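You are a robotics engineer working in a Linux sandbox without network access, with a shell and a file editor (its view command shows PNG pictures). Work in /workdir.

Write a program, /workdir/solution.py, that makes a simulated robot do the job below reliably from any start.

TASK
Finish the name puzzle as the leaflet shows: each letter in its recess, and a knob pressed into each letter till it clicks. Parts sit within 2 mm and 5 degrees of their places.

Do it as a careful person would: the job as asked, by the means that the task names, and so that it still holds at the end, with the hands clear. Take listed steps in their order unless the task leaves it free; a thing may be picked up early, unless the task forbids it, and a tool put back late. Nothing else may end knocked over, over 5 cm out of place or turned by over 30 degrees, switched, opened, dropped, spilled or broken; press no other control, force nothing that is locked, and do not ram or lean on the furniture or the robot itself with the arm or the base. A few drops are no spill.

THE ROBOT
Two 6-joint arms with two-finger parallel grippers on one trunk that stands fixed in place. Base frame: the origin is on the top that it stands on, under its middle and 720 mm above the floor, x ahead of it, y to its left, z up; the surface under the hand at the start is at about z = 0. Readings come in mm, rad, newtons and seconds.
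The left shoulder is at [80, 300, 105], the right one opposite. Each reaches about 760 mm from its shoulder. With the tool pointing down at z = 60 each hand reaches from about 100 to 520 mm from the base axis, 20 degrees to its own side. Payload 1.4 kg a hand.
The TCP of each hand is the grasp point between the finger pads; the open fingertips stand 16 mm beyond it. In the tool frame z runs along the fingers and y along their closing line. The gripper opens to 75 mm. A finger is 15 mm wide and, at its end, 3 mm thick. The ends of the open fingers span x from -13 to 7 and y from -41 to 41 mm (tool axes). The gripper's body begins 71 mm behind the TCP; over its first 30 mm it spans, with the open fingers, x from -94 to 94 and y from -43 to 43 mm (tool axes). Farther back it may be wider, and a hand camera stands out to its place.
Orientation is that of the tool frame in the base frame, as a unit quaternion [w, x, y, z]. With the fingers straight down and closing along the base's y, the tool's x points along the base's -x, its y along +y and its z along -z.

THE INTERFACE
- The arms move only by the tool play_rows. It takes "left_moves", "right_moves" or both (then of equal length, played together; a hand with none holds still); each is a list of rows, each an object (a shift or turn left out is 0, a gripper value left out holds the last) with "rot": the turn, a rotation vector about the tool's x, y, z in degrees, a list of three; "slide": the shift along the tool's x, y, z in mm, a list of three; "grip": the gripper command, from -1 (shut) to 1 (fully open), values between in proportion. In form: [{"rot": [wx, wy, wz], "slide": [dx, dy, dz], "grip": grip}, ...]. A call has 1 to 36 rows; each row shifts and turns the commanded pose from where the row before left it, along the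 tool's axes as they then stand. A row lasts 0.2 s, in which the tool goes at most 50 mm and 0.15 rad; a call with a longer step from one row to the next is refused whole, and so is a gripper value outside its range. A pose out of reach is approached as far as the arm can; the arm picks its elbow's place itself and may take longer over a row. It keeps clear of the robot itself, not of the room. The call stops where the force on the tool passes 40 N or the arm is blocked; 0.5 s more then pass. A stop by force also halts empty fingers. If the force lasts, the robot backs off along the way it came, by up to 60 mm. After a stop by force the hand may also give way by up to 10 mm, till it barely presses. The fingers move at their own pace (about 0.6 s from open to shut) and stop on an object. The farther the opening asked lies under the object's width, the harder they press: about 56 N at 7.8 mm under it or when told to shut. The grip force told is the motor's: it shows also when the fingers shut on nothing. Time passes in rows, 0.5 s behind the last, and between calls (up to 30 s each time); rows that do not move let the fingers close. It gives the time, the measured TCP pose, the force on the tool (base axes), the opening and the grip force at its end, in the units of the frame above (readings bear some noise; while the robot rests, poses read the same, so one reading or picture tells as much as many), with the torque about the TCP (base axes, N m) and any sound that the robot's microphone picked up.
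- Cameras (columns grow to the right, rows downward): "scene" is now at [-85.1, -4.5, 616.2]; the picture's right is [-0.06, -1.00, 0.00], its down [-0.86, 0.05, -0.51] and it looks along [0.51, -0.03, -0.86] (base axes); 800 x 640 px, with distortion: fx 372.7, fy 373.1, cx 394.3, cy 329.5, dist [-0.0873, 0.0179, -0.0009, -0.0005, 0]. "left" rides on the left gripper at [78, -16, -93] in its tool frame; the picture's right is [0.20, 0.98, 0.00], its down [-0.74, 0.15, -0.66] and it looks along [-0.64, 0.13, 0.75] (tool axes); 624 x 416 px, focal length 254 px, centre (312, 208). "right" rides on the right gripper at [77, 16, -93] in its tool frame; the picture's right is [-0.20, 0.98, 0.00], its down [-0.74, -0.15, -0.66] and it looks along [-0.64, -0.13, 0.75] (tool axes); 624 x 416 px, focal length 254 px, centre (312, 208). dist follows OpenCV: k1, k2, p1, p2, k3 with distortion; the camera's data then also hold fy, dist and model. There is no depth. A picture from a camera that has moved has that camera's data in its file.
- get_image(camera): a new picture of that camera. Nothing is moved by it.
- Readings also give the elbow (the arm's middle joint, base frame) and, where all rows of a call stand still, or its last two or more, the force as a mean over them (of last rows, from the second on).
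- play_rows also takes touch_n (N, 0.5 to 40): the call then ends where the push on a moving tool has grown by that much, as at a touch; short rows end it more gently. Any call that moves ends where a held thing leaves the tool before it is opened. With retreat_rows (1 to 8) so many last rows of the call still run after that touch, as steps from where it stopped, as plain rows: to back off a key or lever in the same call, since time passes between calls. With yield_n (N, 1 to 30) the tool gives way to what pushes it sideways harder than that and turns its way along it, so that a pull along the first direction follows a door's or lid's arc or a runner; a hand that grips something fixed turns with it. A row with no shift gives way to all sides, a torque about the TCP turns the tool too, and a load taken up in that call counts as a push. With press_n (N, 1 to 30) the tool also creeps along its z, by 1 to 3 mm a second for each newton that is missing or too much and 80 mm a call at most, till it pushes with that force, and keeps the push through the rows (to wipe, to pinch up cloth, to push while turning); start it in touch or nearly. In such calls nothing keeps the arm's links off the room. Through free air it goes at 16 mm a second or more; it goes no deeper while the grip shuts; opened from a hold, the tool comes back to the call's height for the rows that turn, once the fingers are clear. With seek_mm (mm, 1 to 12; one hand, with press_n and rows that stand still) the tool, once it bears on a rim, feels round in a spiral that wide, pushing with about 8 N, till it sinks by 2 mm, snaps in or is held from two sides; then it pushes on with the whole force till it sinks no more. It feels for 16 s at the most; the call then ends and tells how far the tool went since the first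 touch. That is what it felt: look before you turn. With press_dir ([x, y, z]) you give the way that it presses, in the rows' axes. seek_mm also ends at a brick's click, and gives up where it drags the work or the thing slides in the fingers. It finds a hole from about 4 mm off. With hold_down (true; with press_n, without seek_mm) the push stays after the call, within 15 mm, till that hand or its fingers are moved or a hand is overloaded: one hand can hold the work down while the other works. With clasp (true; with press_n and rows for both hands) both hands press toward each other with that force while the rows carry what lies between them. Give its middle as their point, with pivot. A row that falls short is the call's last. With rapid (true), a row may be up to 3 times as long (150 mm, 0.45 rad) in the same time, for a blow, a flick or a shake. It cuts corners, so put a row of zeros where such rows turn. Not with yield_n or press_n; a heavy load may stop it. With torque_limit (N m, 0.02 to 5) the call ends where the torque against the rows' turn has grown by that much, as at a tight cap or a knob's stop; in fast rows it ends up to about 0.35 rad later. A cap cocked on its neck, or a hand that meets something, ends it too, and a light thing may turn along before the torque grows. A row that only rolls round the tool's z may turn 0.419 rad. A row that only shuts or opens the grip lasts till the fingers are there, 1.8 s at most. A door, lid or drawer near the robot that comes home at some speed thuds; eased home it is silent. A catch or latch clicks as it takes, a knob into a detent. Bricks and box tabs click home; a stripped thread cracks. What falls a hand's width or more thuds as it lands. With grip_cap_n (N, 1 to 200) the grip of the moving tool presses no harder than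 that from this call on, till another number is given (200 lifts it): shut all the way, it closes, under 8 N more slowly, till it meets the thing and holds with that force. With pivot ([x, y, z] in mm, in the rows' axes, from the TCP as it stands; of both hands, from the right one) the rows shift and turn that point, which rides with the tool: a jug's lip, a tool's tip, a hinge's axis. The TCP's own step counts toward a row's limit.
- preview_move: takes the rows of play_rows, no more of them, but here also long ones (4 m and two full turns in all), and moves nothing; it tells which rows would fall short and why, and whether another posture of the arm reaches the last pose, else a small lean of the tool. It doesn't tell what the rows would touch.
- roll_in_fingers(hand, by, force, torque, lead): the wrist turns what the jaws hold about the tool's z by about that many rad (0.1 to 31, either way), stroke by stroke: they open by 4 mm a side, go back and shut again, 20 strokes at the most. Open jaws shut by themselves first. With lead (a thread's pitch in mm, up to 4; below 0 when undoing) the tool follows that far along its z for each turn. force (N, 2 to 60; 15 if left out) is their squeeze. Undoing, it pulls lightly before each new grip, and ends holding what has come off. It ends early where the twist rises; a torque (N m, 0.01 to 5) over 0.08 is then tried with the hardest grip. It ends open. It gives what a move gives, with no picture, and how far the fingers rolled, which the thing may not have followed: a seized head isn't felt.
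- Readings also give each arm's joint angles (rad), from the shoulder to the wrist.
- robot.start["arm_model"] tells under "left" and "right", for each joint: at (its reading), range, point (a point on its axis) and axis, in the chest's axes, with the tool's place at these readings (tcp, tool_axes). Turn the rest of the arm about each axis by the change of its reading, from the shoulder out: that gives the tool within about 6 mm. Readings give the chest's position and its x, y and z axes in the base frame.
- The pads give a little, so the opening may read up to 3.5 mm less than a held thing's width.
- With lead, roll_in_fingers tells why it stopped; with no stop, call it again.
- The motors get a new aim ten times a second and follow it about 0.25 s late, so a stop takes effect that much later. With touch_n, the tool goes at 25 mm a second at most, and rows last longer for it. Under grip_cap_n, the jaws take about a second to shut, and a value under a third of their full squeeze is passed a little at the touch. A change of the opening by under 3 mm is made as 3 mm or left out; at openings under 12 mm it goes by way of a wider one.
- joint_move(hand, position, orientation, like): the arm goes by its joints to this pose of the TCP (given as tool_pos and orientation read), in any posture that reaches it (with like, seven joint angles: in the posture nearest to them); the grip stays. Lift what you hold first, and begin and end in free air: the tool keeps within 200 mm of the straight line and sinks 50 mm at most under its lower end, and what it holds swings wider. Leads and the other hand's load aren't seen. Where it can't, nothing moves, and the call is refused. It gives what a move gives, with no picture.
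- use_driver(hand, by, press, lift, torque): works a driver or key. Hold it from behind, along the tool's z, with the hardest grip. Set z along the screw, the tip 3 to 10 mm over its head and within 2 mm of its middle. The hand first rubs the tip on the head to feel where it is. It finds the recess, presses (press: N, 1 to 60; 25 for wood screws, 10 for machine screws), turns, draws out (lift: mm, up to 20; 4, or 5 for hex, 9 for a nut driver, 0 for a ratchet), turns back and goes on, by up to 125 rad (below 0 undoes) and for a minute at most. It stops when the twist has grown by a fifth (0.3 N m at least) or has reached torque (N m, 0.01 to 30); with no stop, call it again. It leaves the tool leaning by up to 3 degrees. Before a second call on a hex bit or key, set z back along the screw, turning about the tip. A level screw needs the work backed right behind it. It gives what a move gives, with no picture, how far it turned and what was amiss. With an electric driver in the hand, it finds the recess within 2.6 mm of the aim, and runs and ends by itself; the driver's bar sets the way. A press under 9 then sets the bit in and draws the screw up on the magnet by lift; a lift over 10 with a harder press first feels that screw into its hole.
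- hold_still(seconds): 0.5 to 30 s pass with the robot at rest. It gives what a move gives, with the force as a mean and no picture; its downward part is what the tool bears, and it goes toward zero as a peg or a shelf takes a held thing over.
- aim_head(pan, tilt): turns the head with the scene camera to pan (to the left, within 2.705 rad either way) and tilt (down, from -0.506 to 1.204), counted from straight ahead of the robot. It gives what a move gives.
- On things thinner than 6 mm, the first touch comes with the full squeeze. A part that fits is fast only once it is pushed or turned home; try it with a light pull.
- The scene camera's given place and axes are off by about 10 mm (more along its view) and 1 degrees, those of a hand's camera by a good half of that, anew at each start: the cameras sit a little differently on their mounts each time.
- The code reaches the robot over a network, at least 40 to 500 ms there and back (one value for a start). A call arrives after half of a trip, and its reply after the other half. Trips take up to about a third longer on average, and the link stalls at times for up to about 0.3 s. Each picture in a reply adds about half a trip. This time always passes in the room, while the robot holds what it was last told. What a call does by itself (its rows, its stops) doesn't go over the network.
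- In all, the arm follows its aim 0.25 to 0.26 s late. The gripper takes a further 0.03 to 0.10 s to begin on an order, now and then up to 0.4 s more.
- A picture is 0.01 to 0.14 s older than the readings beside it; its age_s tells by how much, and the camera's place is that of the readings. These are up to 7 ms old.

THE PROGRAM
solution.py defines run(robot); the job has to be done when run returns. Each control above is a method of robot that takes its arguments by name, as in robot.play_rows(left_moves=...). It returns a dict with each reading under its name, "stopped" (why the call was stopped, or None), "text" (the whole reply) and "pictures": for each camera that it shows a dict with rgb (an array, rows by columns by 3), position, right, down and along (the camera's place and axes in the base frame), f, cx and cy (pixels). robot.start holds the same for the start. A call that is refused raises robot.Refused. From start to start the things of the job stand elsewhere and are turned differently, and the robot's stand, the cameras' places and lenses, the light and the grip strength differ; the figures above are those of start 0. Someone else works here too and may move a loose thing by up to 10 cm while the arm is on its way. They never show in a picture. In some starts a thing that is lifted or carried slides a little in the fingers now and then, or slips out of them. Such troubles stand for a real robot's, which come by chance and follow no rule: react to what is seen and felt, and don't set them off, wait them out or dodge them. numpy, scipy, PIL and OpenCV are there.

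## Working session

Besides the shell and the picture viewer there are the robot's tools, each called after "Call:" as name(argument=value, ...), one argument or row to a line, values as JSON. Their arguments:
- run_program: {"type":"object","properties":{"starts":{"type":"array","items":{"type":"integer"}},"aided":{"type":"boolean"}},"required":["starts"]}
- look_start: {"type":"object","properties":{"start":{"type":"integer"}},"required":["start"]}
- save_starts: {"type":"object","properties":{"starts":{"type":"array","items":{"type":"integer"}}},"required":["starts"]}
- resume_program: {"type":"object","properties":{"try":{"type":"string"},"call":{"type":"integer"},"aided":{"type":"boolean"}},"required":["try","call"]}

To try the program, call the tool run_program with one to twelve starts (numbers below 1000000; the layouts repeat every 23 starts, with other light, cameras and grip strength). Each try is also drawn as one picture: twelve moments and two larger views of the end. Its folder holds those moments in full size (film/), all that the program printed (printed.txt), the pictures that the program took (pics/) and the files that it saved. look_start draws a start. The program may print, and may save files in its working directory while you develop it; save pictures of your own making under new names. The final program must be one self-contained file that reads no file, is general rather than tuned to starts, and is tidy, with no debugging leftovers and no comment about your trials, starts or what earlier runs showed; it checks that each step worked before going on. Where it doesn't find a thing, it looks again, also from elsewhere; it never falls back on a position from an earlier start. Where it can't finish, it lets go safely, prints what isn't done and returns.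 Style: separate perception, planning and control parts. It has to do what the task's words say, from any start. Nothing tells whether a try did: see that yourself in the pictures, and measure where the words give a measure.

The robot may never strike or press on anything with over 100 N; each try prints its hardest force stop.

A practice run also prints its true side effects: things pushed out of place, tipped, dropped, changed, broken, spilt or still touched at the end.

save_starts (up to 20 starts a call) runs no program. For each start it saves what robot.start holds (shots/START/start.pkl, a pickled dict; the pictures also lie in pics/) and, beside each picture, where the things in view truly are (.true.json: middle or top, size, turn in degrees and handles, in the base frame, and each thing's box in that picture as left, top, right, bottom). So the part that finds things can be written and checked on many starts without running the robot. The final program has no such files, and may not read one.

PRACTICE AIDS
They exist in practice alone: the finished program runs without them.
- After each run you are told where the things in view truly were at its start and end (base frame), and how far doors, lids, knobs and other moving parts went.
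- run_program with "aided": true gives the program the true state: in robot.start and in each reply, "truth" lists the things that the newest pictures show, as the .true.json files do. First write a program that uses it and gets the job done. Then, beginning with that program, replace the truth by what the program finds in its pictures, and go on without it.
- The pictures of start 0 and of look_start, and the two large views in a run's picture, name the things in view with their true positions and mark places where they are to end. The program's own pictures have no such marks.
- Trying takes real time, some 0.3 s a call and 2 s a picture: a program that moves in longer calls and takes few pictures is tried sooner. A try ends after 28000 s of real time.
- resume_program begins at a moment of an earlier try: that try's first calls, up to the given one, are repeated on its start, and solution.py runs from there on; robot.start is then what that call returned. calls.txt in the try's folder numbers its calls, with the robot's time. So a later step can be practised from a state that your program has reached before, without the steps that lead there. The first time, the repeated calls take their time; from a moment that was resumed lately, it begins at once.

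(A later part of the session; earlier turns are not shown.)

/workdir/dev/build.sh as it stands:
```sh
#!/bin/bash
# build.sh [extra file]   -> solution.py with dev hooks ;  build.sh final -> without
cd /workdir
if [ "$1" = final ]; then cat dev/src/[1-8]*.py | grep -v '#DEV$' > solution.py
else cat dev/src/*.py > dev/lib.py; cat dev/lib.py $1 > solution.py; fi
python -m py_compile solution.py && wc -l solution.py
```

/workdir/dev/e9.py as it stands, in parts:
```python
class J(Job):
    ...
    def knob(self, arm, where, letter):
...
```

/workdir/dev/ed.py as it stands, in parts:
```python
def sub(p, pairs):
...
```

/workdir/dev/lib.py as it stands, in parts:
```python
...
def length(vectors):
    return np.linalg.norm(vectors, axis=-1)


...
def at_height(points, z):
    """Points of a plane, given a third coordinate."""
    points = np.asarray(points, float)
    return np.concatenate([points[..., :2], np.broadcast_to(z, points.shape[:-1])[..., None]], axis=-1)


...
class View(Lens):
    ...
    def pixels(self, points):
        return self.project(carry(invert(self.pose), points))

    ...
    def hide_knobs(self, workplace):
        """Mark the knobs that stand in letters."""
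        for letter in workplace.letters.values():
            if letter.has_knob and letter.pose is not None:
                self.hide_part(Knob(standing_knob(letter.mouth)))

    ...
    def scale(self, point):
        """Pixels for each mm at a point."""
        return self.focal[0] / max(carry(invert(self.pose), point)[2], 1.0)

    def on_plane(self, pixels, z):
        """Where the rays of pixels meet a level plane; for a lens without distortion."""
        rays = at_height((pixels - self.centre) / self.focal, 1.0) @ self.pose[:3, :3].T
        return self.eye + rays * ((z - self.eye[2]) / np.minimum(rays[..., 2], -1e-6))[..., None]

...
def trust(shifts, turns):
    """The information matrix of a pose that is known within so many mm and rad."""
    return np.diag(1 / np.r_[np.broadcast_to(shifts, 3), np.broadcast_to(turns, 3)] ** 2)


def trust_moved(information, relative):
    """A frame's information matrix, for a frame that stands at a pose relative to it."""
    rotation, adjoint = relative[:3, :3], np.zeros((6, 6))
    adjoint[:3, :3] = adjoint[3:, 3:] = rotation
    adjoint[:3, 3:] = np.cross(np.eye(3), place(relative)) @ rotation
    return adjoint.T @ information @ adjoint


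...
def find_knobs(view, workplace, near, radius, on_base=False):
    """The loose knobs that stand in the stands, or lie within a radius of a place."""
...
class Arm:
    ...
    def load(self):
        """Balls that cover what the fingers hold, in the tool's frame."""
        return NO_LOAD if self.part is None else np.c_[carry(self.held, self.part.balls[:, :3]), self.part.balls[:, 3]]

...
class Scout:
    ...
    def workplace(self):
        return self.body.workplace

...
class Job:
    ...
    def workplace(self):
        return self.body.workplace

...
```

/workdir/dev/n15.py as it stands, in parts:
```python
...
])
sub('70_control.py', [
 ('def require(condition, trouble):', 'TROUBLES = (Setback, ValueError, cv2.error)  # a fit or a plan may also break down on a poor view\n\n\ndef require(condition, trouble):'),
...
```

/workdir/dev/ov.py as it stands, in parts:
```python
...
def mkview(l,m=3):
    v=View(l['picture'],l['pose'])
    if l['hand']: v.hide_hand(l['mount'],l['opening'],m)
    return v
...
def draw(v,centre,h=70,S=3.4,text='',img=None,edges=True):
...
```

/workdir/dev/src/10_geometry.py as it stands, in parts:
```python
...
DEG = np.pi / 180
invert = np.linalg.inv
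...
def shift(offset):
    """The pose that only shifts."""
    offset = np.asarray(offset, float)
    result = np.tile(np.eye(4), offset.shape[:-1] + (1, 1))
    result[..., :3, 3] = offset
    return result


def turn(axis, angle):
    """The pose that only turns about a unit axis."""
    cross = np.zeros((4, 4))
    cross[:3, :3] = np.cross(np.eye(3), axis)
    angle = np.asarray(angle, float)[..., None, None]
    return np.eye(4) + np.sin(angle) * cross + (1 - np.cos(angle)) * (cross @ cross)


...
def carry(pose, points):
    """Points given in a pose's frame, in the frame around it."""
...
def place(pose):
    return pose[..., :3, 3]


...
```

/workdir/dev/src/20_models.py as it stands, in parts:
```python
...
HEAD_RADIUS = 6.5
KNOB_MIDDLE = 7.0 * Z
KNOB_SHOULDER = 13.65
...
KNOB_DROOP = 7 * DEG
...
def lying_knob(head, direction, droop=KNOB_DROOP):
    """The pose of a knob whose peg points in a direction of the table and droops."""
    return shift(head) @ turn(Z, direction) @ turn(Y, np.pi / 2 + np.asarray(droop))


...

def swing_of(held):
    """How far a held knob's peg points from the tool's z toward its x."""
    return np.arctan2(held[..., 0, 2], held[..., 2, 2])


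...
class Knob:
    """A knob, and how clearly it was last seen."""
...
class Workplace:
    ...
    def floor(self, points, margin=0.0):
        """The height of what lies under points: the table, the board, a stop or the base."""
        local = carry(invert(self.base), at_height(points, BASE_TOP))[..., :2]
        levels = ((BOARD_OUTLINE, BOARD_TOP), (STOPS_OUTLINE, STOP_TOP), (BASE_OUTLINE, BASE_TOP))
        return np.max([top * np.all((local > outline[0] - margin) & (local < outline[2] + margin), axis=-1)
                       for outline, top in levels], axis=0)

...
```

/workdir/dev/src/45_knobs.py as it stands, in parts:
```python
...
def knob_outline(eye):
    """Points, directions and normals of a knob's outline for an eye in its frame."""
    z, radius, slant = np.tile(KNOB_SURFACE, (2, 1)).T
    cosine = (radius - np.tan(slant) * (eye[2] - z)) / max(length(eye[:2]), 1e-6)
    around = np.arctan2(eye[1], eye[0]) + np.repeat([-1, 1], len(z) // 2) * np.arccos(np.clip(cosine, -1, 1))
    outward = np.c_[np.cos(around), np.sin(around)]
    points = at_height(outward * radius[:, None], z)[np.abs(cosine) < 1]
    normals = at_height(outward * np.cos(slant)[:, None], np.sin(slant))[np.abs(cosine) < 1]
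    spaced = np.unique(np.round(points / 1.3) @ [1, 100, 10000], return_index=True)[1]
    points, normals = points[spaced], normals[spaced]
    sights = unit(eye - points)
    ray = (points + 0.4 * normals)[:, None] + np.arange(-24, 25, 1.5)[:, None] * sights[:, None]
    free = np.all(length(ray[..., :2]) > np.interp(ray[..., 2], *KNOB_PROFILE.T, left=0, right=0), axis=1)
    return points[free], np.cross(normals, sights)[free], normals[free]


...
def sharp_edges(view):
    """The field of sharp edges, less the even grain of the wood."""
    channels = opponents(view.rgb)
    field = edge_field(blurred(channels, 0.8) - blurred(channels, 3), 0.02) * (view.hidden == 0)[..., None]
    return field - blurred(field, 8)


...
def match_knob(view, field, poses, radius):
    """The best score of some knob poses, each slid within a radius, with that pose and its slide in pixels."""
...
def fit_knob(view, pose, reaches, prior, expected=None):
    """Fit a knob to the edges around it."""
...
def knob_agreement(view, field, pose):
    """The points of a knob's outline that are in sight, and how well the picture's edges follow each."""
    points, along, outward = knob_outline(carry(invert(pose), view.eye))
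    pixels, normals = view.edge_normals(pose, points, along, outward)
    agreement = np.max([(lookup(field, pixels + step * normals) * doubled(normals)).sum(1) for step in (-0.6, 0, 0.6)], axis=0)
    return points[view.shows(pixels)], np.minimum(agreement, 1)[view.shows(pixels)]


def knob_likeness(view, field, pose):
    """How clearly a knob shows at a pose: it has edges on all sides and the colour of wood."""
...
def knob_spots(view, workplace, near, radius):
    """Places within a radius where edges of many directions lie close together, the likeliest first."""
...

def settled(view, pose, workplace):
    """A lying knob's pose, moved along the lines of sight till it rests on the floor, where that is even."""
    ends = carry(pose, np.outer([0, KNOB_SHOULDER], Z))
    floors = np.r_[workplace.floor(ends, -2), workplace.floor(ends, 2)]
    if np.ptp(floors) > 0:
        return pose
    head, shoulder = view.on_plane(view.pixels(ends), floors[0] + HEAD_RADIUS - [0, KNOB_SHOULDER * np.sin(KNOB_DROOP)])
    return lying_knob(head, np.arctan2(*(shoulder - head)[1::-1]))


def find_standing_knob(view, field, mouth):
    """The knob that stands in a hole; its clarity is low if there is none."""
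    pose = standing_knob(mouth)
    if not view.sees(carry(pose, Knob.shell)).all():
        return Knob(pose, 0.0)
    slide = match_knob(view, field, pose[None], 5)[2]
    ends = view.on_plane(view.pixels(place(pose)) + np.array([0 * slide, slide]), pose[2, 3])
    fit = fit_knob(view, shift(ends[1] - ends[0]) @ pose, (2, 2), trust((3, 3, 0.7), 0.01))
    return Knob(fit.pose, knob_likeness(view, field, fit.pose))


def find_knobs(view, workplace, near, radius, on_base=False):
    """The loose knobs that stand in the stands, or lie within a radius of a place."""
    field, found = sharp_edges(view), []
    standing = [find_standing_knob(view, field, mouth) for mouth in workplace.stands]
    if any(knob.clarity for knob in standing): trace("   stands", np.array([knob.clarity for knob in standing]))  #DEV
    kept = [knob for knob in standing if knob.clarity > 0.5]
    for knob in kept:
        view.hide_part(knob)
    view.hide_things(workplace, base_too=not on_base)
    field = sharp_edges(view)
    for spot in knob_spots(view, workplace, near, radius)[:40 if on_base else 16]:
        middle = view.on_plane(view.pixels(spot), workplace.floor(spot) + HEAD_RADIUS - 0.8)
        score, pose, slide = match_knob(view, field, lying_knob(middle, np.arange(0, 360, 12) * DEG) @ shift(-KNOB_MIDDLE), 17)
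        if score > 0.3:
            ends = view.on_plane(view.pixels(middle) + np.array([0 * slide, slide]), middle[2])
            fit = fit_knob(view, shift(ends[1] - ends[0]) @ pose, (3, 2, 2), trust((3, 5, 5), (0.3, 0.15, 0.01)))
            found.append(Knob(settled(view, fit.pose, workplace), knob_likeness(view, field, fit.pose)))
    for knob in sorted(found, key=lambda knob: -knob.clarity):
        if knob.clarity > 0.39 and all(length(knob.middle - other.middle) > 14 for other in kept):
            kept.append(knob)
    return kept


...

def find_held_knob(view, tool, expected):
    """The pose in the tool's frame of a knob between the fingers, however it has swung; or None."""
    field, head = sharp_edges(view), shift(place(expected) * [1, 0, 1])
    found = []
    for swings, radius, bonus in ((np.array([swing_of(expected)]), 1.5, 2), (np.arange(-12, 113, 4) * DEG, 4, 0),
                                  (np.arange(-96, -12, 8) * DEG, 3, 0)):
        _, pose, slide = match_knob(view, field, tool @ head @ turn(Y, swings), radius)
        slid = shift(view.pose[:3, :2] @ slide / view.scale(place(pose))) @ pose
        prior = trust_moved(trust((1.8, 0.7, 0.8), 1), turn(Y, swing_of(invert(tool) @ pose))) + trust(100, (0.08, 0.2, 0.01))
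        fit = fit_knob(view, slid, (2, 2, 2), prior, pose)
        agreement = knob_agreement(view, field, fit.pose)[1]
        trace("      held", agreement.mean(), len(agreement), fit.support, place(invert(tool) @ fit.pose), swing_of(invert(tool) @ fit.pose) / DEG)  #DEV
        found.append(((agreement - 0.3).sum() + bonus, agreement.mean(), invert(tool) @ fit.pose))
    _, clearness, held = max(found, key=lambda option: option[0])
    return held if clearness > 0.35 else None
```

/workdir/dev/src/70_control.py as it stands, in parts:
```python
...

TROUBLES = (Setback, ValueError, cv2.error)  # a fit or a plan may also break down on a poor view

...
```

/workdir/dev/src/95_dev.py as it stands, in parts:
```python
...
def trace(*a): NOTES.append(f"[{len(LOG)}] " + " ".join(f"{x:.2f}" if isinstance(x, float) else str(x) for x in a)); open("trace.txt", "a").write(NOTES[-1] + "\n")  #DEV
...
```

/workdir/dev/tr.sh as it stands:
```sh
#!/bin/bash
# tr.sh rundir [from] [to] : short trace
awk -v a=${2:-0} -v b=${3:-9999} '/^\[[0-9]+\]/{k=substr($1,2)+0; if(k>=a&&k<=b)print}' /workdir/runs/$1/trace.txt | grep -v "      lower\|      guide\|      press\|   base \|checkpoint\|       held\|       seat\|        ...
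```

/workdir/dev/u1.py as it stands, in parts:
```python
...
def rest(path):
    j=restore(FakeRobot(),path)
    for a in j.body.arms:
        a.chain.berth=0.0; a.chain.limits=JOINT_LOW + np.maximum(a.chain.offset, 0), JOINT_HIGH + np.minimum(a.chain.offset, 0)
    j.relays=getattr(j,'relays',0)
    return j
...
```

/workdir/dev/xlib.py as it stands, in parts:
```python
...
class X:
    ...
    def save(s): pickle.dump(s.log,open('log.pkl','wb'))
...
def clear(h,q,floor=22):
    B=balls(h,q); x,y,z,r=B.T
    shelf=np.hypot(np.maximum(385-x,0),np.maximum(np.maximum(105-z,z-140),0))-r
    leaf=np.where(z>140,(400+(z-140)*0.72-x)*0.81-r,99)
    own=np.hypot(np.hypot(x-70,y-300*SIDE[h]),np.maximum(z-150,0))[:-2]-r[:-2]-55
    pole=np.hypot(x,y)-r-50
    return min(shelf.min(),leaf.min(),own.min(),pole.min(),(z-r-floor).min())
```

```bash
cd /workdir/dev; cat ed.py; cp -r src src_bak9; cat > x1.py <<'E'
from ed import sub
sub('src/20_models.py',[
('''def swing_of(held):''','''def is_upended(knob_pose):
    """Whether a knob stands on its head."""
    return knob_pose[2, 2] > 0.8


def swing_of(held):'''),
])
sub('src/45_knobs.py',[
(('def settled(view, pose, workplace):','def find_standing_knob'),'''def settled(view, pose, workplace):
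    """A loose knob's pose, moved along the lines of sight till it rests on the floor, where that is even."""
    ends = carry(pose, np.outer([0, KNOB_SHOULDER], Z))
    floors = np.r_[workplace.floor(ends, -2), workplace.floor(ends, 2)]
    if np.ptp(floors) > 0:
        return pose
    head, shoulder = view.on_plane(view.pixels(ends), floors[0] + HEAD_RADIUS - [0, KNOB_SHOULDER * np.sin(KNOB_DROOP)])
    return shift(head) if is_upended(pose) else lying_knob(head, np.arctan2(*(shoulder - head)[1::-1]))


def find_resting_knob(view, field, spot, workplace):
    """The knob that lies near a spot, or stands on its head there; its clarity is low if there is none."""
    found = [Knob(shift(spot), 0.0)]
    lying = lying_knob(HEAD_RADIUS * Z, np.arange(0, 360, 12) * DEG), trust((3, 5, 5), (0.3, 0.15, 0.01)), 1.0
    upended = shift([HEAD_RADIUS * Z]), trust((5, 5, 2), 0.01), 0.9
    for poses, prior, weight in (lying, upended):
        middles = carry(poses, KNOB_MIDDLE)
        middle = view.on_plane(view.pixels(spot), workplace.floor(spot) + middles[0, 2])
        score, pose, slide = match_knob(view, field, shift(middle - middles) @ poses, 17)
        if score > 0.3:
            ends = view.on_plane(view.pixels(middle) + np.array([0 * slide, slide]), middle[2])
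            fit = fit_knob(view, shift(ends[1] - ends[0]) @ pose, (3, 2, 2), prior)
            found.append(Knob(settled(view, fit.pose, workplace), weight * knob_likeness(view, field, fit.pose)))
    BOTH.append([knob.clarity for knob in found])  #DEV
    return max(found, key=lambda knob: knob.clarity)


'''),
(('    field, found = sharp_edges(view), []\n    standing','    standing = ['),'    field = sharp_edges(view)\n'),
(('    for spot in knob_spots(view','    for knob in sorted(found'),'''    spots = knob_spots(view, workplace, near, radius)[:40 if on_base else 16]
    found = [find_resting_knob(view, field, spot, workplace) for spot in spots]
'''),
('''"""The loose knobs that stand in the stands, or lie within a radius of a place."""''','''"""The loose knobs that stand in the stands, or rest within a radius of a place."""'''),
(('def find_held_knob','    _, clearness, held'),'''def find_held_knob(view, tool, expected):
    """The pose in the tool's frame of a knob between the fingers; or None.  A swing off the expected has to show clearly."""
    field, head = sharp_edges(view), shift(place(expected) * [1, 0, 1])
    found = []
    for swings, radius in ((np.array([swing_of(expected)]), 1.5), (np.arange(-12, 113, 4) * DEG, 4), (np.arange(-96, -12, 8) * DEG, 3)):
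        _, pose, slide = match_knob(view, field, tool @ head @ turn(Y, swings), radius)
        swing = swing_of(invert(tool) @ pose)
        slid = shift(view.pose[:3, :2] @ slide / view.scale(place(pose))) @ pose
        prior = trust_moved(trust((1.8, 0.7, 0.8), 1), turn(Y, swing)) + trust(100, (0.08, 0.2, 0.01))
        fit = fit_knob(view, slid, (2, 2, 2), prior, pose)
        agreement = knob_agreement(view, field, fit.pose)[1]
        trace("      held", agreement.mean(), len(agreement), fit.support, place(invert(tool) @ fit.pose), swing_of(invert(tool) @ fit.pose) / DEG)  #DEV
        surprise = min(abs(swing - swing_of(expected)) / (3 * DEG), 7)
        found.append(((agreement - 0.3).sum() - surprise, agreement.mean(), invert(tool) @ fit.pose))
'''),
])
E
python3 x1.py; echo 'BOTH = []  #DEV' >> src/95_dev.py; ./build.sh; sed -n '/^def settled/,$p' src/45_knobs.py; sed -n '/^def shift/,/^def /p' src/10_geometry.py
```

```text
def sub(p, pairs):
    p='/workdir/dev/src/'+p; s=open(p).read()
    for a,b in pairs:
        if isinstance(a,tuple):
            i=s.index(a[0]); j=s.index(a[1],i) if a[1] else len(s); s=s[:i]+b+s[j:]
        else:
            assert s.count(a)==1,(p,a,s.count(a)); s=s.replace(a,b)
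    open(p,'w').write(s)
2632 solution.py
def settled(view, pose, workplace):
    """A lying knob's pose, moved along the lines of sight till it rests on the floor, where that is even."""
    ends = carry(pose, np.outer([0, KNOB_SHOULDER], Z))
    floors = np.r_[workplace.floor(ends, -2), workplace.floor(ends, 2)]
    if np.ptp(floors) > 0:
        return pose
    head, shoulder = view.on_plane(view.pixels(ends), floors[0] + HEAD_RADIUS - [0, KNOB_SHOULDER * np.sin(KNOB_DROOP)])
    return lying_knob(head, np.arctan2(*(shoulder - head)[1::-1]))


def find_standing_knob(view, field, mouth):
    """The knob that stands in a hole; its clarity is low if there is none."""
    pose = standing_knob(mouth)
    if not view.sees(carry(pose, Knob.shell)).all():
        return Knob(pose, 0.0)
    slide = match_knob(view, field, pose[None], 5)[2]
    ends = view.on_plane(view.pixels(place(pose)) + np.array([0 * slide, slide]), pose[2, 3])
    fit = fit_knob(view, shift(ends[1] - ends[0]) @ pose, (2, 2), trust((3, 3, 0.7), 0.01))
    return Knob(fit.pose, knob_likeness(view, field, fit.pose))


def find_knobs(view, workplace, near, radius, on_base=False):
    """The loose knobs that stand in the stands, or lie within a radius of a place."""
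    field, found = sharp_edges(view), []
    standing = [find_standing_knob(view, field, mouth) for mouth in workplace.stands]
    if any(knob.clarity for knob in standing): trace("   stands", np.array([knob.clarity for knob in standing]))  #DEV
    kept = [knob for knob in standing if knob.clarity > 0.5]
    for knob in kept:
        view.hide_part(knob)
    view.hide_things(workplace, base_too=not on_base)
    field = sharp_edges(view)
    for spot in knob_spots(view, workplace, near, radius)[:40 if on_base else 16]:
        middle = view.on_plane(view.pixels(spot), workplace.floor(spot) + HEAD_RADIUS - 0.8)
        score, pose, slide = match_knob(view, field, lying_knob(middle, np.arange(0, 360, 12) * DEG) @ shift(-KNOB_MIDDLE), 17)
        if score > 0.3:
            ends = view.on_plane(view.pixels(middle) + np.array([0 * slide, slide]), middle[2])
            fit = fit_knob(view, shift(ends[1] - ends[0]) @ pose, (3, 2, 2), trust((3, 5, 5), (0.3, 0.15, 0.01)))
            found.append(Knob(settled(view, fit.pose, workplace), knob_likeness(view, field, fit.pose)))
    for knob in sorted(found, key=lambda knob: -knob.clarity):
        if knob.clarity > 0.39 and all(length(knob.middle - other.middle) > 14 for other in kept):
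            kept.append(knob)
    return kept


def find_knob_again(view, expected):
    """The pose of a knob that is still within some mm of where it was, at the same height; or None."""
    field = sharp_edges(view)
    slide = match_knob(view, field, expected[None], 5)[2]
    ends = view.on_plane(view.pixels(place(expected)) + np.array([0 * slide, slide]), expected[2, 3])
    prior = trust_moved(trust((3, 3, 0.3), (0.03, 0.03, 0.1)), shift(-place(expected)) @ expected) + trust(100, (1, 1, 0.01))
    fit = fit_knob(view, shift(ends[1] - ends[0]) @ expected, (3, 2, 2), prior)
    agreement = knob_agreement(view, field, fit.pose)[1]
    trace("      again", agreement.mean(), len(agreement), fit.support)  #DEV
    return fit.pose if len(agreement) >= 20 and agreement.mean() > 0.36 else None


def find_held_knob(view, tool, expected):
    """The pose in the tool's frame of a knob between the fingers, however it has swung; or None."""
    field, head = sharp_edges(view), shift(place(expected) * [1, 0, 1])
    found = []
    for swings, radius, bonus in ((np.array([swing_of(expected)]), 1.5, 2), (np.arange(-12, 113, 4) * DEG, 4, 0),
                                  (np.arange(-96, -12, 8) * DEG, 3, 0)):
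        _, pose, slide = match_knob(view, field, tool @ head @ turn(Y, swings), radius)
        slid = shift(view.pose[:3, :2] @ slide / view.scale(place(pose))) @ pose
        prior = trust_moved(trust((1.8, 0.7, 0.8), 1), turn(Y, swing_of(invert(tool) @ pose))) + trust(100, (0.08, 0.2, 0.01))
        fit = fit_knob(view, slid, (2, 2, 2), prior, pose)
        agreement = knob_agreement(view, field, fit.pose)[1]
        trace("      held", agreement.mean(), len(agreement), fit.support, place(invert(tool) @ fit.pose), swing_of(invert(tool) @ fit.pose) / DEG)  #DEV
        found.append(((agreement - 0.3).sum() + bonus, agreement.mean(), invert(tool) @ fit.pose))
    _, clearness, held = max(found, key=lambda option: option[0])
    return held if clearness > 0.35 else None


def shift(offset):
    """The pose that only shifts."""
    offset = np.asarray(offset, float)
    result = np.tile(np.eye(4), offset.shape[:-1] + (1, 1))
    result[..., :3, 3] = offset
    return result


def turn(axis, angle):Traceback (most recent call last):
  File "/workdir/dev/x1.py", line 2, in <module>
    sub('src/20_models.py',[
    ~~~^^^^^^^^^^^^^^^^^^^^^
    ('''def swing_of(held):''','''def is_upended(knob_pose):
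    ^^^^^^^^^^^^^^^^^^^^^^^^^^^^^^^^^^^^^^^^^^^^^^^^^^^^^^^^
    ...<4 lines>...
    def swing_of(held):'''),
    ^^^^^^^^^^^^^^^^^^^^^^^^
    ])
    ^^
  File "/workdir/dev/ed.py", line 2, in sub
    p='/workdir/dev/src/'+p; s=open(p).read()
                               ~~~~^^^
FileNotFoundError: [Errno 2] No such file or directory: '/workdir/dev/src/src/20_models.py'
```

```bash
cd /workdir/dev; sed -i "s#sub('src/#sub('#" x1.py; python3 x1.py; ./build.sh; cat > w9.py <<'E'
from u1 import *
import sys,re,os
part=int(sys.argv[1]); out=[]
for i,r in enumerate(sorted(glob.glob('/workdir/runs/028_*'))):
    if i%2!=part: continue
    V=pickle.load(open(r+'/log.pkl','rb'))['views']
    cks=[(int(m[1]),int(m[2])) for m in re.finditer(r'\[(\d+)\] checkpoint (\d+)',open(r+'/trace.txt').read())]
    for (k,c),(k2,_) in zip(cks,cks[1:]):
        j=rest(f'{r}/ck{c}.pkl'); W=j.workplace
        for kk in range(k,k2):
            l=V[kk]
            if l['opening']<70: continue
            v=mkview(l); v.hide_knobs(W); lib.BOTH.clear()
            ks=find_knobs(v,W,at_height(v.eye,0),220)
            for x in ks:
                b=[q for q in lib.BOTH if max(q)==x.clarity]
                if is_upended(x.pose) or (b and len(b[0])==3 and b[0][2]>b[0][1]-0.1):
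                    im=draw(v,x.middle,h=30,S=2.5,text=f"{r[-2:]}/{kk+1} {'UP' if is_upended(x.pose) else 'ly'} {np.round(b[0][1:],2)}",edges=False)
                    out.append((is_upended(x.pose),im))
                else: out.append((False,None))
pickle.dump(out,open(f'up{part}.pkl','wb'))
E
time (OMP_NUM_THREADS=1 python3 w9.py 0 & OMP_NUM_THREADS=1 python3 w9.py 1; wait)
cat > w10.py <<'E'
import pickle
from PIL import Image
o=pickle.load(open('up0.pkl','rb'))+pickle.load(open('up1.pkl','rb'))
ims=[im for u,im in o if u]+[im for u,im in o if not u and im]
print(len(o),sum(u for u,_ in o),len(ims))
ims=ims[:80]
s=Image.new('RGB',(150*10,150*((len(ims)+9)//10)))
for i,im in enumerate(ims): s.paste(im,((i%10)*150,(i//10)*150))
s.save('/workdir/m1.png')
E
python3 w10.py
```

```text
2650 solution.pyTraceback (most recent call last):
  File "/workdir/dev/w9.py", line 14, in <module>
    ks=find_knobs(v,W,at_height(v.eye,0),220)
  File "/workdir/dev/lib.py", line 1212, in find_knobs
    found = [find_resting_knob(view, field, spot, workplace) for spot in spots]
             ~~~~~~~~~~~~~~~~~^^^^^^^^^^^^^^^^^^^^^^^^^^^^^^
  File "/workdir/dev/lib.py", line 1181, in find_resting_knob
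    score, pose, slide = match_knob(view, field, shift(middle - middles) @ poses, 17)
                         ~~~~~~~~~~^^^^^^^^^^^^^^^^^^^^^^^^^^^^^^^^^^^^^^^^^^^^^^^^^^
  File "/workdir/dev/lib.py", line 1116, in match_knob
    matches.append((total - 0.22 * len(pixels), total / len(pixels), pose, np.array(corner) - reach))
                                                ~~~~~~^~~~~~~~~~~~~
ZeroDivisionError: float division by zero

real	2m38.252s
user	3m38.331s
sys	0m2.037s
Traceback (most recent call last):
  File "/workdir/dev/w10.py", line 3, in <module>
    o=pickle.load(open('up0.pkl','rb'))+pickle.load(open('up1.pkl','rb'))
                  ~~~~^^^^^^^^^^^^^^^^
FileNotFoundError: [Errno 2] No such file or directory: 'up0.pkl'
```

View /workdir/m1.png

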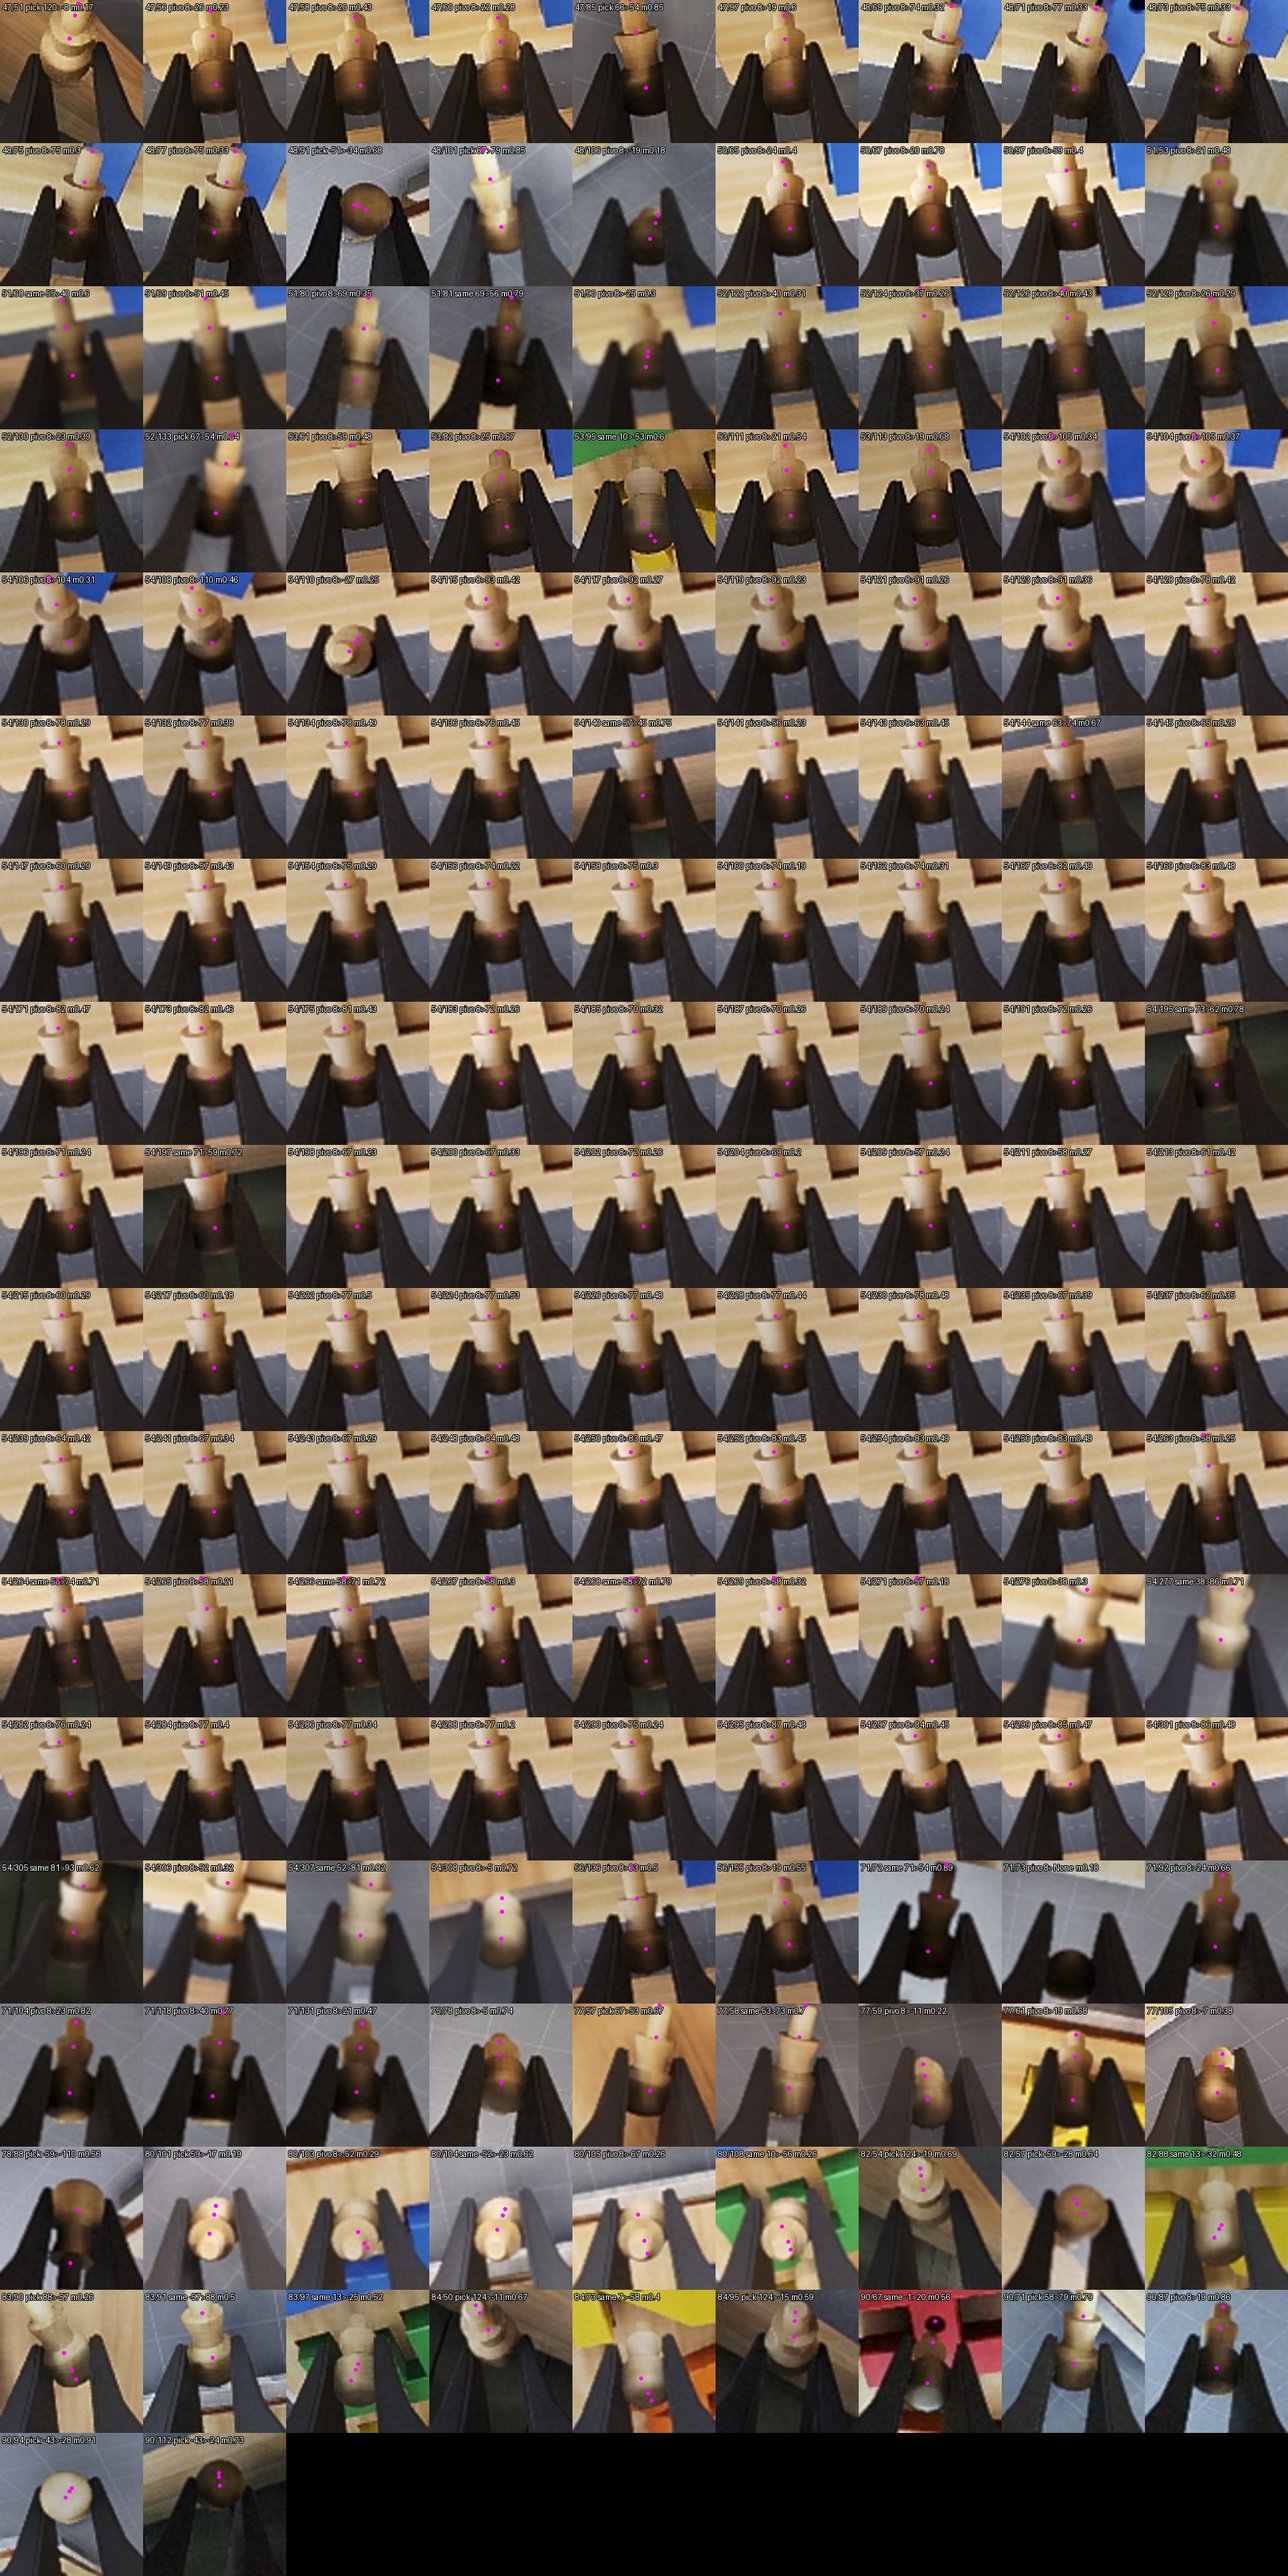

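```bash
cd /workdir/dev; rm -f ../m1.png; cat > x2.py <<'E'
from ed import sub
sub('45_knobs.py',[("max(length(eye[:2]), 1e-6)","max(length(eye[:2]), 6.0)")])
sub('70_control.py',[("TROUBLES = (Setback, ValueError, cv2.error)","TROUBLES = (Setback, ValueError, ArithmeticError, cv2.error)")])
E
python3 x2.py; ./build.sh; time (OMP_NUM_THREADS=1 python3 w9.py 0 & OMP_NUM_THREADS=1 python3 w9.py 1; wait); python3 w10.py
```

```text
2650 solution.py
301 21 26
real	3m18.428s
user	5m35.471s
sys	0m1.913s
```

View /workdir/m1.png

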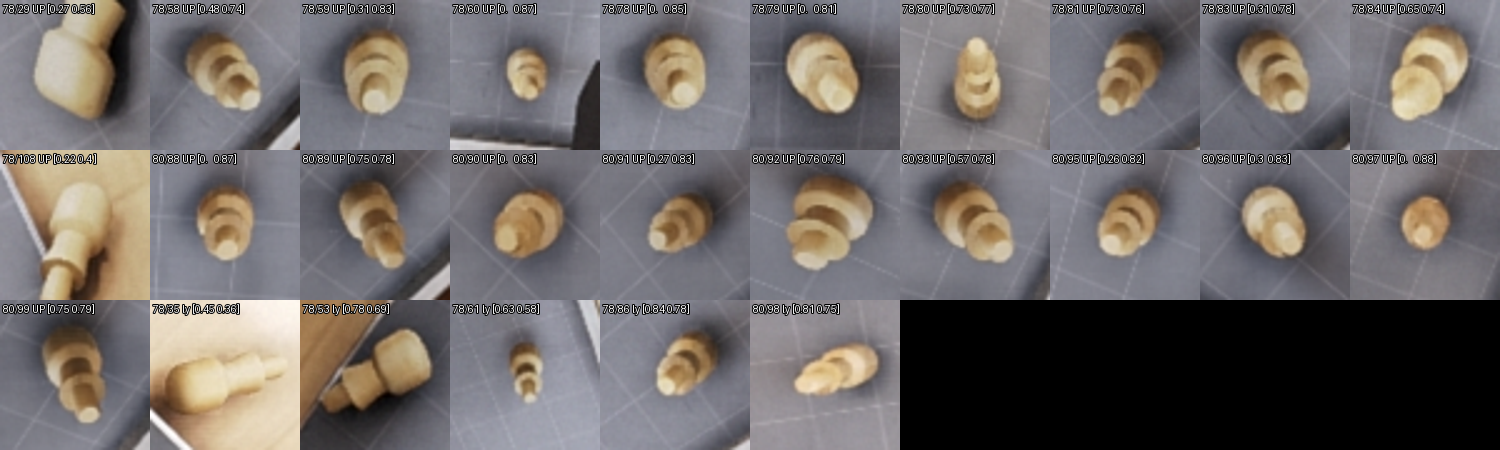

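```bash
cd /workdir; sed -n '1634,1656p' runs/028_start71/trace.txt | cut -c1-420 | grep -v "^right\|^chest"; cd dev; cat > w11.py <<'E'
from u1 import *
L=load('028_start71')
for p in L['plays']:
    if 2136<p['time']<2152: print(p['time'],p['n'],p['cmd'].round(3),(p['cmd']-p['q']).round(3),place(p['tool']).round(1),p['f'],p['t'])
print()
L=load('028_start83')
for p in L['plays']:
    if 1780<p['time']<1815: print(p['time'],p['hand'],p['n'],p['cmd'].round(3),(p['cmd']-p['q']).round(3),place(p['tool']).round(1),p['f'])
E
sed -i '1a np.set_printoptions(precision=3)' w11.py; python3 w11.py | cut -c1-200
```

```text
[126] STOPPED time_s: 2145.1
left_tool_pos: [216.3, 25.5, 15.4]
left_orientation: [0.132, 0.524, 0.839, -0.068]
left_contact_force: [-0.7, 0.5, 0.0]
left_wrist_torque: [-0.04, 0.01, 0.0]
left_gripper_width: 11.5
left_grasp_force: 46.4
left_joint angles: [1.066, 0.15, 0.0, 2.103, 0.592, 1.581, -0.052]
left_elbow: [89.0, 248.0, 366.0]
left joints allow a turn about the tool's z of: [2.094, -2.094]
head pan, tilt: [0.333, 1.019]
stops so far: 1, the hardest at 40 N
stopped in row 1 (left hand):
2136.4 3 [-1.075  0.151  2.053  0.638  0.03  -0.038] [-0.006  0.022 -0.002 -0.009  0.014  0.008] [199.1  -3.6  42. ] [-0.1, 1.5, 1.1] [0.0, 0.01, 0.0]
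2137.2 1 [-1.073  0.15   2.061  0.64   0.028 -0.042] [-0.004  0.02  -0.001 -0.005  0.009  0.004] [198.6  -1.8  39.5] [-0.3, 0.6, 0.6] [0.03, 0.02, 0.0]
2137.9 1 [-1.07   0.148  2.074  0.635  0.024 -0.045] [-0.002  0.016 -0.001 -0.007  0.005  0.002] [197.2   1.5  35.4] [1.0, -0.9, 1.4] [-0.01, 0.01, 0.03]
2138.7 1 [-1.069  0.152  2.083  0.624  0.02  -0.048] [-0.003  0.019 -0.001 -0.01   0.003  0.003] [197.2   2.9  33. ] [-0.8, 1.2, 0.7] [0.03, -0.02, 0.05]
2139.5 1 [-1.069  0.157  2.09   0.61   0.017 -0.048] [-0.001  0.016  0.003 -0.01  -0.002  0.001] [197.8   0.9  30.5] [-0.4, -0.1, 1.7] [0.03, 0.02, 0.02]
2140.3 1 [-1.067  0.159  2.1    0.599  0.013 -0.05 ] [-0.002  0.017 -0.007 -0.002  0.001  0.003] [196.3   3.1  25.4] [0.9, -0.2, 1.2] [0.03, 0.01, 0.02]
2141.0 1 [-1.068  0.165  2.098  0.596  0.012 -0.049] [ 0.     0.022 -0.009 -0.002 -0.001  0.001] [195.7   2.   25.3] [-0.2, 0.3, 1.3] [0.04, 0.06, 0.04]
2141.8 1 [-1.065  0.17   2.096  0.594  0.01  -0.05 ] [ 0.001  0.023 -0.011 -0.001 -0.004  0.001] [196.8   2.1  24.3] [-1.5, 2.0, 1.8] [0.02, -0.11, 0.03]
2142.6 1 [-1.064  0.173  2.096  0.592  0.008 -0.05 ] [ 0.001  0.026 -0.01  -0.004 -0.006  0.001] [196.8   2.   24.3] [-2.5, 2.2, 3.5] [-0.05, -0.01, 0.04]
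2143.3 1 [-1.063  0.176  2.096  0.589  0.005 -0.051] [ 0.002  0.029 -0.01  -0.006 -0.009  0.001] [196.6   1.9  24.3] [-2.2, 3.0, 3.4] [-0.07, 0.0, 0.01]
2144.1 1 [-1.062  0.179  2.096  0.586  0.003 -0.051] [ 0.001  0.028 -0.006 -0.013 -0.007  0.003] [196.9   2.   24.1] [-2.1, 2.6, 3.9] [-0.03, -0.04, -0.02]
2148.4 4 [-1.072  0.108  2.043  0.68   0.019 -0.045] [-0.004 -0.011 -0.007  0.005  0.005  0.007] [197.3  -0.   44.8] [-0.8, 0.7, -1.3] [-0.05, 0.05, 0.0]
2150.5 7 [-1.092  0.108  1.995  0.763  0.176  0.294] [-0.006 -0.004 -0.013  0.014  0.009  0.011] [200.8   3.4  55.6] [-0.1, 0.7, -1.3] [-0.06, -0.01, -0.01]
2151.7 3 [-1.096  0.161  2.062  0.676  0.177  0.299] [-0.005  0.013  0.008 -0.015  0.005  0.008] [198.3   5.2  34.5] [0.6, 0.3, 1.1] [0.01, 0.05, -0.03]

1781.4 right 1 [ 0.86   0.447  1.687  1.281 -0.245  0.712] [-0.003  0.014 -0.015  0.014 -0.002  0.002] [ 295.  -137.7   52. ] [-1.7, -2.8, -0.4]
1782.5 right 1 [ 0.86   0.46   1.661  1.299 -0.236  0.72 ] [-0.003  0.016 -0.018  0.016  0.006  0.008] [ 296.6 -135.3   53.9] [-2.0, -3.4, 0.6]
1783.6 right 1 [ 0.864  0.471  1.638  1.317 -0.226  0.726] [-0.     0.016 -0.02   0.018  0.008  0.008] [ 297.6 -133.5   55. ] [-1.0, -2.8, -0.2]
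1784.7 right 1 [ 0.87   0.486  1.614  1.339 -0.22   0.727] [-0.003  0.018 -0.025  0.024  0.012  0.007] [ 296.8 -129.8   56. ] [-0.3, -0.6, -0.5]
1785.8 right 1 [ 0.875  0.502  1.588  1.36  -0.215  0.73 ] [ 0.     0.013 -0.016  0.014  0.009  0.006] [ 297.1 -127.1   57.9] [-0.4, -1.8, -1.1]
1786.9 right 1 [ 0.879  0.518  1.567  1.381 -0.212  0.733] [-0.002  0.018 -0.026  0.023  0.008  0.007] [ 295.6 -124.8   57.8] [-1.5, -2.1, 0.2]
1788.0 right 1 [ 0.88   0.533  1.547  1.4   -0.211  0.739] [-0.002  0.013 -0.019  0.019  0.007  0.009] [ 296.4 -123.3   58.2] [-2.8, -2.6, -1.2]
1789.1 right 1 [ 0.881  0.546  1.532  1.417 -0.21   0.745] [-0.001  0.015 -0.023  0.021  0.008  0.008] [ 296.7 -123.6   58.6] [-4.0, -3.5, -1.0]
1790.2 right 1 [ 0.882  0.558  1.518  1.433 -0.209  0.75 ] [-0.001  0.016 -0.021  0.019  0.007  0.006] [ 296.3 -123.    59.4] [-1.1, -2.9, 0.5]
1793.0 right 10 [ 0.862  0.431  1.718  1.262 -0.253  0.701] [-0.008 -0.008 -0.008  0.002 -0.012 -0.012] [ 290.1 -140.1   46.1] [1.9, 3.1, 0.4]
1794.2 right 1 [ 0.848  0.435  1.712  1.27  -0.251  0.723] [-0.008 -0.007 -0.012  0.009 -0.009  0.007] [ 292.5 -143.2   46. ] [0.7, 0.2, -0.5]
1795.3 right 1 [ 0.845  0.457  1.691  1.283 -0.251  0.732] [-0.009  0.017 -0.023  0.019 -0.007  0.009] [ 294.8 -141.8   48.3] [-2.2, -0.3, 0.0]
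1796.4 right 1 [ 0.846  0.474  1.674  1.293 -0.246  0.738] [-0.007  0.01  -0.016  0.014 -0.004  0.011] [ 296.8 -139.7   47.1] [-1.3, -1.2, -0.4]
1797.5 right 1 [ 0.851  0.492  1.659  1.306 -0.244  0.739] [-0.004  0.008 -0.014  0.016 -0.002  0.009] [ 297.8 -138.5   45.3] [-2.0, -2.5, -0.8]
1798.5 right 1 [ 0.857  0.508  1.646  1.318 -0.242  0.74 ] [ 0.002  0.011 -0.019  0.019  0.     0.003] [ 298.5 -139.5   43.9] [-0.8, -0.6, -0.5]
1799.7 right 1 [ 0.864  0.523  1.631  1.335 -0.239  0.74 ] [ 0.002  0.013 -0.018  0.018  0.002  0.002] [ 297.5 -137.6   44.6] [-2.7, -4.1, -0.4]
1800.7 right 1 [ 0.87   0.539  1.614  1.351 -0.236  0.741] [ 0.002  0.011 -0.016  0.016  0.005  0.004] [ 297.  -136.2   44.3] [-2.3, -2.2, 0.3]
1801.8 right 1 [ 0.874  0.555  1.594  1.37  -0.234  0.744] [ 0.002  0.013 -0.014  0.015  0.005  0.003] [ 297.  -133.6   45.5] [0.2, -1.7, -0.2]
1802.9 right 1 [ 0.884  0.59   1.564  1.4   -0.245  0.737] [ 0.001  0.007 -0.007  0.012 -0.006 -0.004] [ 296.1 -129.9   43. ] [-1.5, -2.4, -1.2]
1804.2 right 2 [ 0.912  0.681  1.49   1.478 -0.293  0.698] [ 0.001  0.019 -0.015  0.013 -0.005 -0.009] [ 296.  -127.4   42.9] [-1.5, -3.4, 1.6]
1805.5 right 2 [ 0.937  0.772  1.419  1.533 -0.338  0.658] [ 0.006  0.051 -0.012 -0.014  0.011 -0.019] [ 301.4 -126.2   50.2] [-3.1, -7.4, 8.0]
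1813.6 right 5 [ 0.958  0.559  1.498  1.382 -0.3    0.705] [-0.003 -0.013 -0.007  0.003  0.01   0.008] [ 301.  -100.1   57.8] [2.0, 2.0, -0.2]
```

```bash
cd /workdir; echo 71; dev/tr.sh 028_start71 20 27; echo 90; dev/tr.sh 028_start90 48 54; dev/tr.sh 028_start90 79 84; echo 77; dev/tr.sh 028_start77 45 51; echo 79; dev/tr.sh 028_start79 20 25;  echo 83; dev/tr.sh 028_start83 42 49
```

```text
71
[20] hover [ 0.85 -2.31 0.59 -0.04 -0.21 0.14] 0.96 133
[20] grip 55.00 56
[22] aim [ 1.76 3.88 34.43] depth 0.00
[22] no rim -4.68
[22] no rim -4.56
[23] aim [-1.01 -1.22 1.89] depth 0.00
[23] in -3.64 0 0
[24] recess H 0.91 98 [ 6.38 -0.06 1.41 0.66 2.51 -1.77] 2.73 misfit 10.96
[24] SETBACK the H is not seen lying in its recess
[24] ===== do_letter H 413.50
[25] recess H 0.95 92 [ 6.96 1.17 1.21 1.19 -1.15 -2.38] 2.26 misfit 11.64
[25] letter H [294.52 268.68 16.52] 88.73 [ 0.96 -0.57] 0.97 111
[26] recess H 0.29 39 [ 0.74 -0.32 1.85 -0.84 2.25 -2.2 ] 3.17 misfit 4.54
[26] letter H [294.96 270.05 18.09] 88.07 [1.02 0.09] 0.98 131
[26] move left True 2.09 56 7.50 12.00
[27] hover [-1.32 0.18 -0.93 -0.2 0.25 0.09] 0.99 132
[27] grip 55.00 56
90
[48] hover [ 1.3 -0.23 -0.75 -0.09 -0.1 0.53] 1.00 91
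[48] grip 55.00 56
[50] aim [-2.29 -3.44 35.95] depth 0.00
[50] no rim -4.07
[50] no rim -3.57
[51] aim [-1.25 0.21 2.05] depth 0.00
[51] in -3.86 0 0
[52] recess L 0.97 99 [-4.9 -0.49 0.15 -1.39 9.82 1.8 ] 3.94 misfit 5.26
[52] SETBACK the L is not seen lying in its recess
[52] ===== do_letter L 908.10
[53] recess L 0.89 75 [-5.46 -0.42 0.56 -1.22 6.03 2.39] 3.10 misfit 7.76
[53] letter L [293.39 26.43 13.86] -88.15 [-10.91 -0.65] 0.80 67
[54] recess L 0.92 69 [-4.9 -0.74 1.92 -0.67 7.19 1.43] 4.57 misfit 6.00
[54] letter L [292.63 25.37 16.26] -87.78 [-8.93 -1.02] 0.97 73
[54] move left True 1.78 56 7.50 0.00
[79] held knob [ 1.47 0.01 10.26] 82.67 0.06 11.70
[79] sighted L 0.91 93 [-2. 0.51 -0.24]
[80] held knob [ 0.37 -0.2 10.63] 16.87 0.45 11.70
[81] held knob [ 0.11 -0.55 10.69] 16.64 1.71 11.70
[81] letter [-0.34 -0.31 -0.47 -0.01 0.07 0.33] 0.49 49
[81] SETBACK the A is not seen under the knob
[81] laid 1.28 [197.83 -4.23 34.56]
[81] ===== do_letter A 1471.00
[82] recess A 0.99 69 [-0.24 -0.64 -0.3 -0.53 -0.09 0.09] -0.00 misfit 1.13
[82] ===== do_knob A 1481.70
[83] knob 0.89 [196.64 -3.56 11.65] [-0.76 -0.64 -0.12] 0
[83] move left True 3.52 7.00 75.00 [ 7.97 -0. ] [ 0.09 -0. 10.12]
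[84] hover [-0.18 1.56 1.64 0.06 -0.33 0. ]
[84] touch 1.35 5.00
[84] grip 11.60 13.00
[84] expected [ 0.07 0. 10.05] 74.57
77
[45] laid 0.03 [194.04 133.99 30.02]
[45] ===== do_letter L 711.00
[46] letter L [194.86 152.1 6.77] 90.04 [1.46 0.65] 0.92 70
[46] move left True 3.69 16 7.50 12.00
[47] hover [-0.36 1.03 0.54 -0.56 0.15 0.05] 0.96 47
[47] grip 14.80 16
[48] SETBACK the L is not seen well in the fingers
[48] laid 1.00 [193.06 -20.61 30.67]
[48] ===== do_letter L 752.40
[49] letter L [189.43 -8.82 5.1 ] 89.63 [-0.82 -3.46] 1.00 64
[49] move right True 2.40 40 7.50 0.00
[50] hover [ 0.48 -1.04 1.07 2.4 0.16 0.33] 0.99 101
[50] grip 39.10 40
79
[20] letter A [ 156.6 -131.13 5.18] -8.94 [ 0.44 -1.03] 1.00 90
[20] knob 0.80 [ 224.3 -108.64 11.65] [ 0.24 -0.96 -0.12] 1
[20] move left True 3.05 56 7.50 6.00
[21] hover [ 0.18 -0.02 -0.03 0.72 0.32 -0.09] 0.89 90
[21] grip 54.90 56
[22] SETBACK the A is not seen well in the fingers
[22] laid -0.84 [204.46 4.95 29.74]
[22] ===== do_letter A 429.10
[23] letter A [196.79 1.89 7.25] -139.62 [-0.4 -0.5] 1.00 83
[23] knob 0.80 [ 225.09 -107.12 11.65] [ 0.24 -0.96 -0.12] 1
[23] move left True 1.85 56 7.50 6.00
[24] hover [ 0.6 2.05 -1.39 0.32 -0.54 -0.11] 1.00 98
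[24] grip 55.00 56
83
[42] recess E 0.97 132 [ 0.52 0.02 -0.43 -0.6 0.12 0.3 ] -0.09 misfit 1.11
[42] ===== do_letter L 817.50
[43] letter L [340.12 339.81 6.34] -148.62 [-3.31 -0.98] 1.00 64
[43] knob 0.90 [262.68 356.7 11.65] [-0.99 -0.02 -0.12] 0
[43] move left True 4.66 16 7.50 24.00
[44] hover [-0.54 -0.11 -0.06 -0.44 -0.44 -0.6 ] 0.96 54
[44] SETBACK something is in the way of the fingers
[44] ===== do_letter L 856.80
[45] letter L [342.49 338.36 4.01] -149.76 [-2. 1.03] 1.00 78
[45] knob 0.90 [263.88 356.27 11.65] [-0.99 -0.01 -0.12] 1
[45] move left True 5.17 16 7.50 24.00
[46] hover [ 1.09 -2.7 1.13 -0.93 -0.34 1.19] 0.92 44
[46] SETBACK something is in the way of the fingers
[46] ===== do_letter L 889.40
[47] letter L [340.78 336.75 6.75] -149.13 [0.19 0.25] 0.94 89
[47] knob 0.90 [263.17 356.53 11.65] [-0.99 -0.01 -0.12] 1
[47] move left False 6.68 40 4.00 24.00
[48] hover [-1.18 -1.63 -0.48 -0.46 0.05 0.49] 0.94 85
[48] grip 39.20 40
[49] laid 1.23 [195.01 59.47 28.51]
[49] ===== do_letter L 950.50
```

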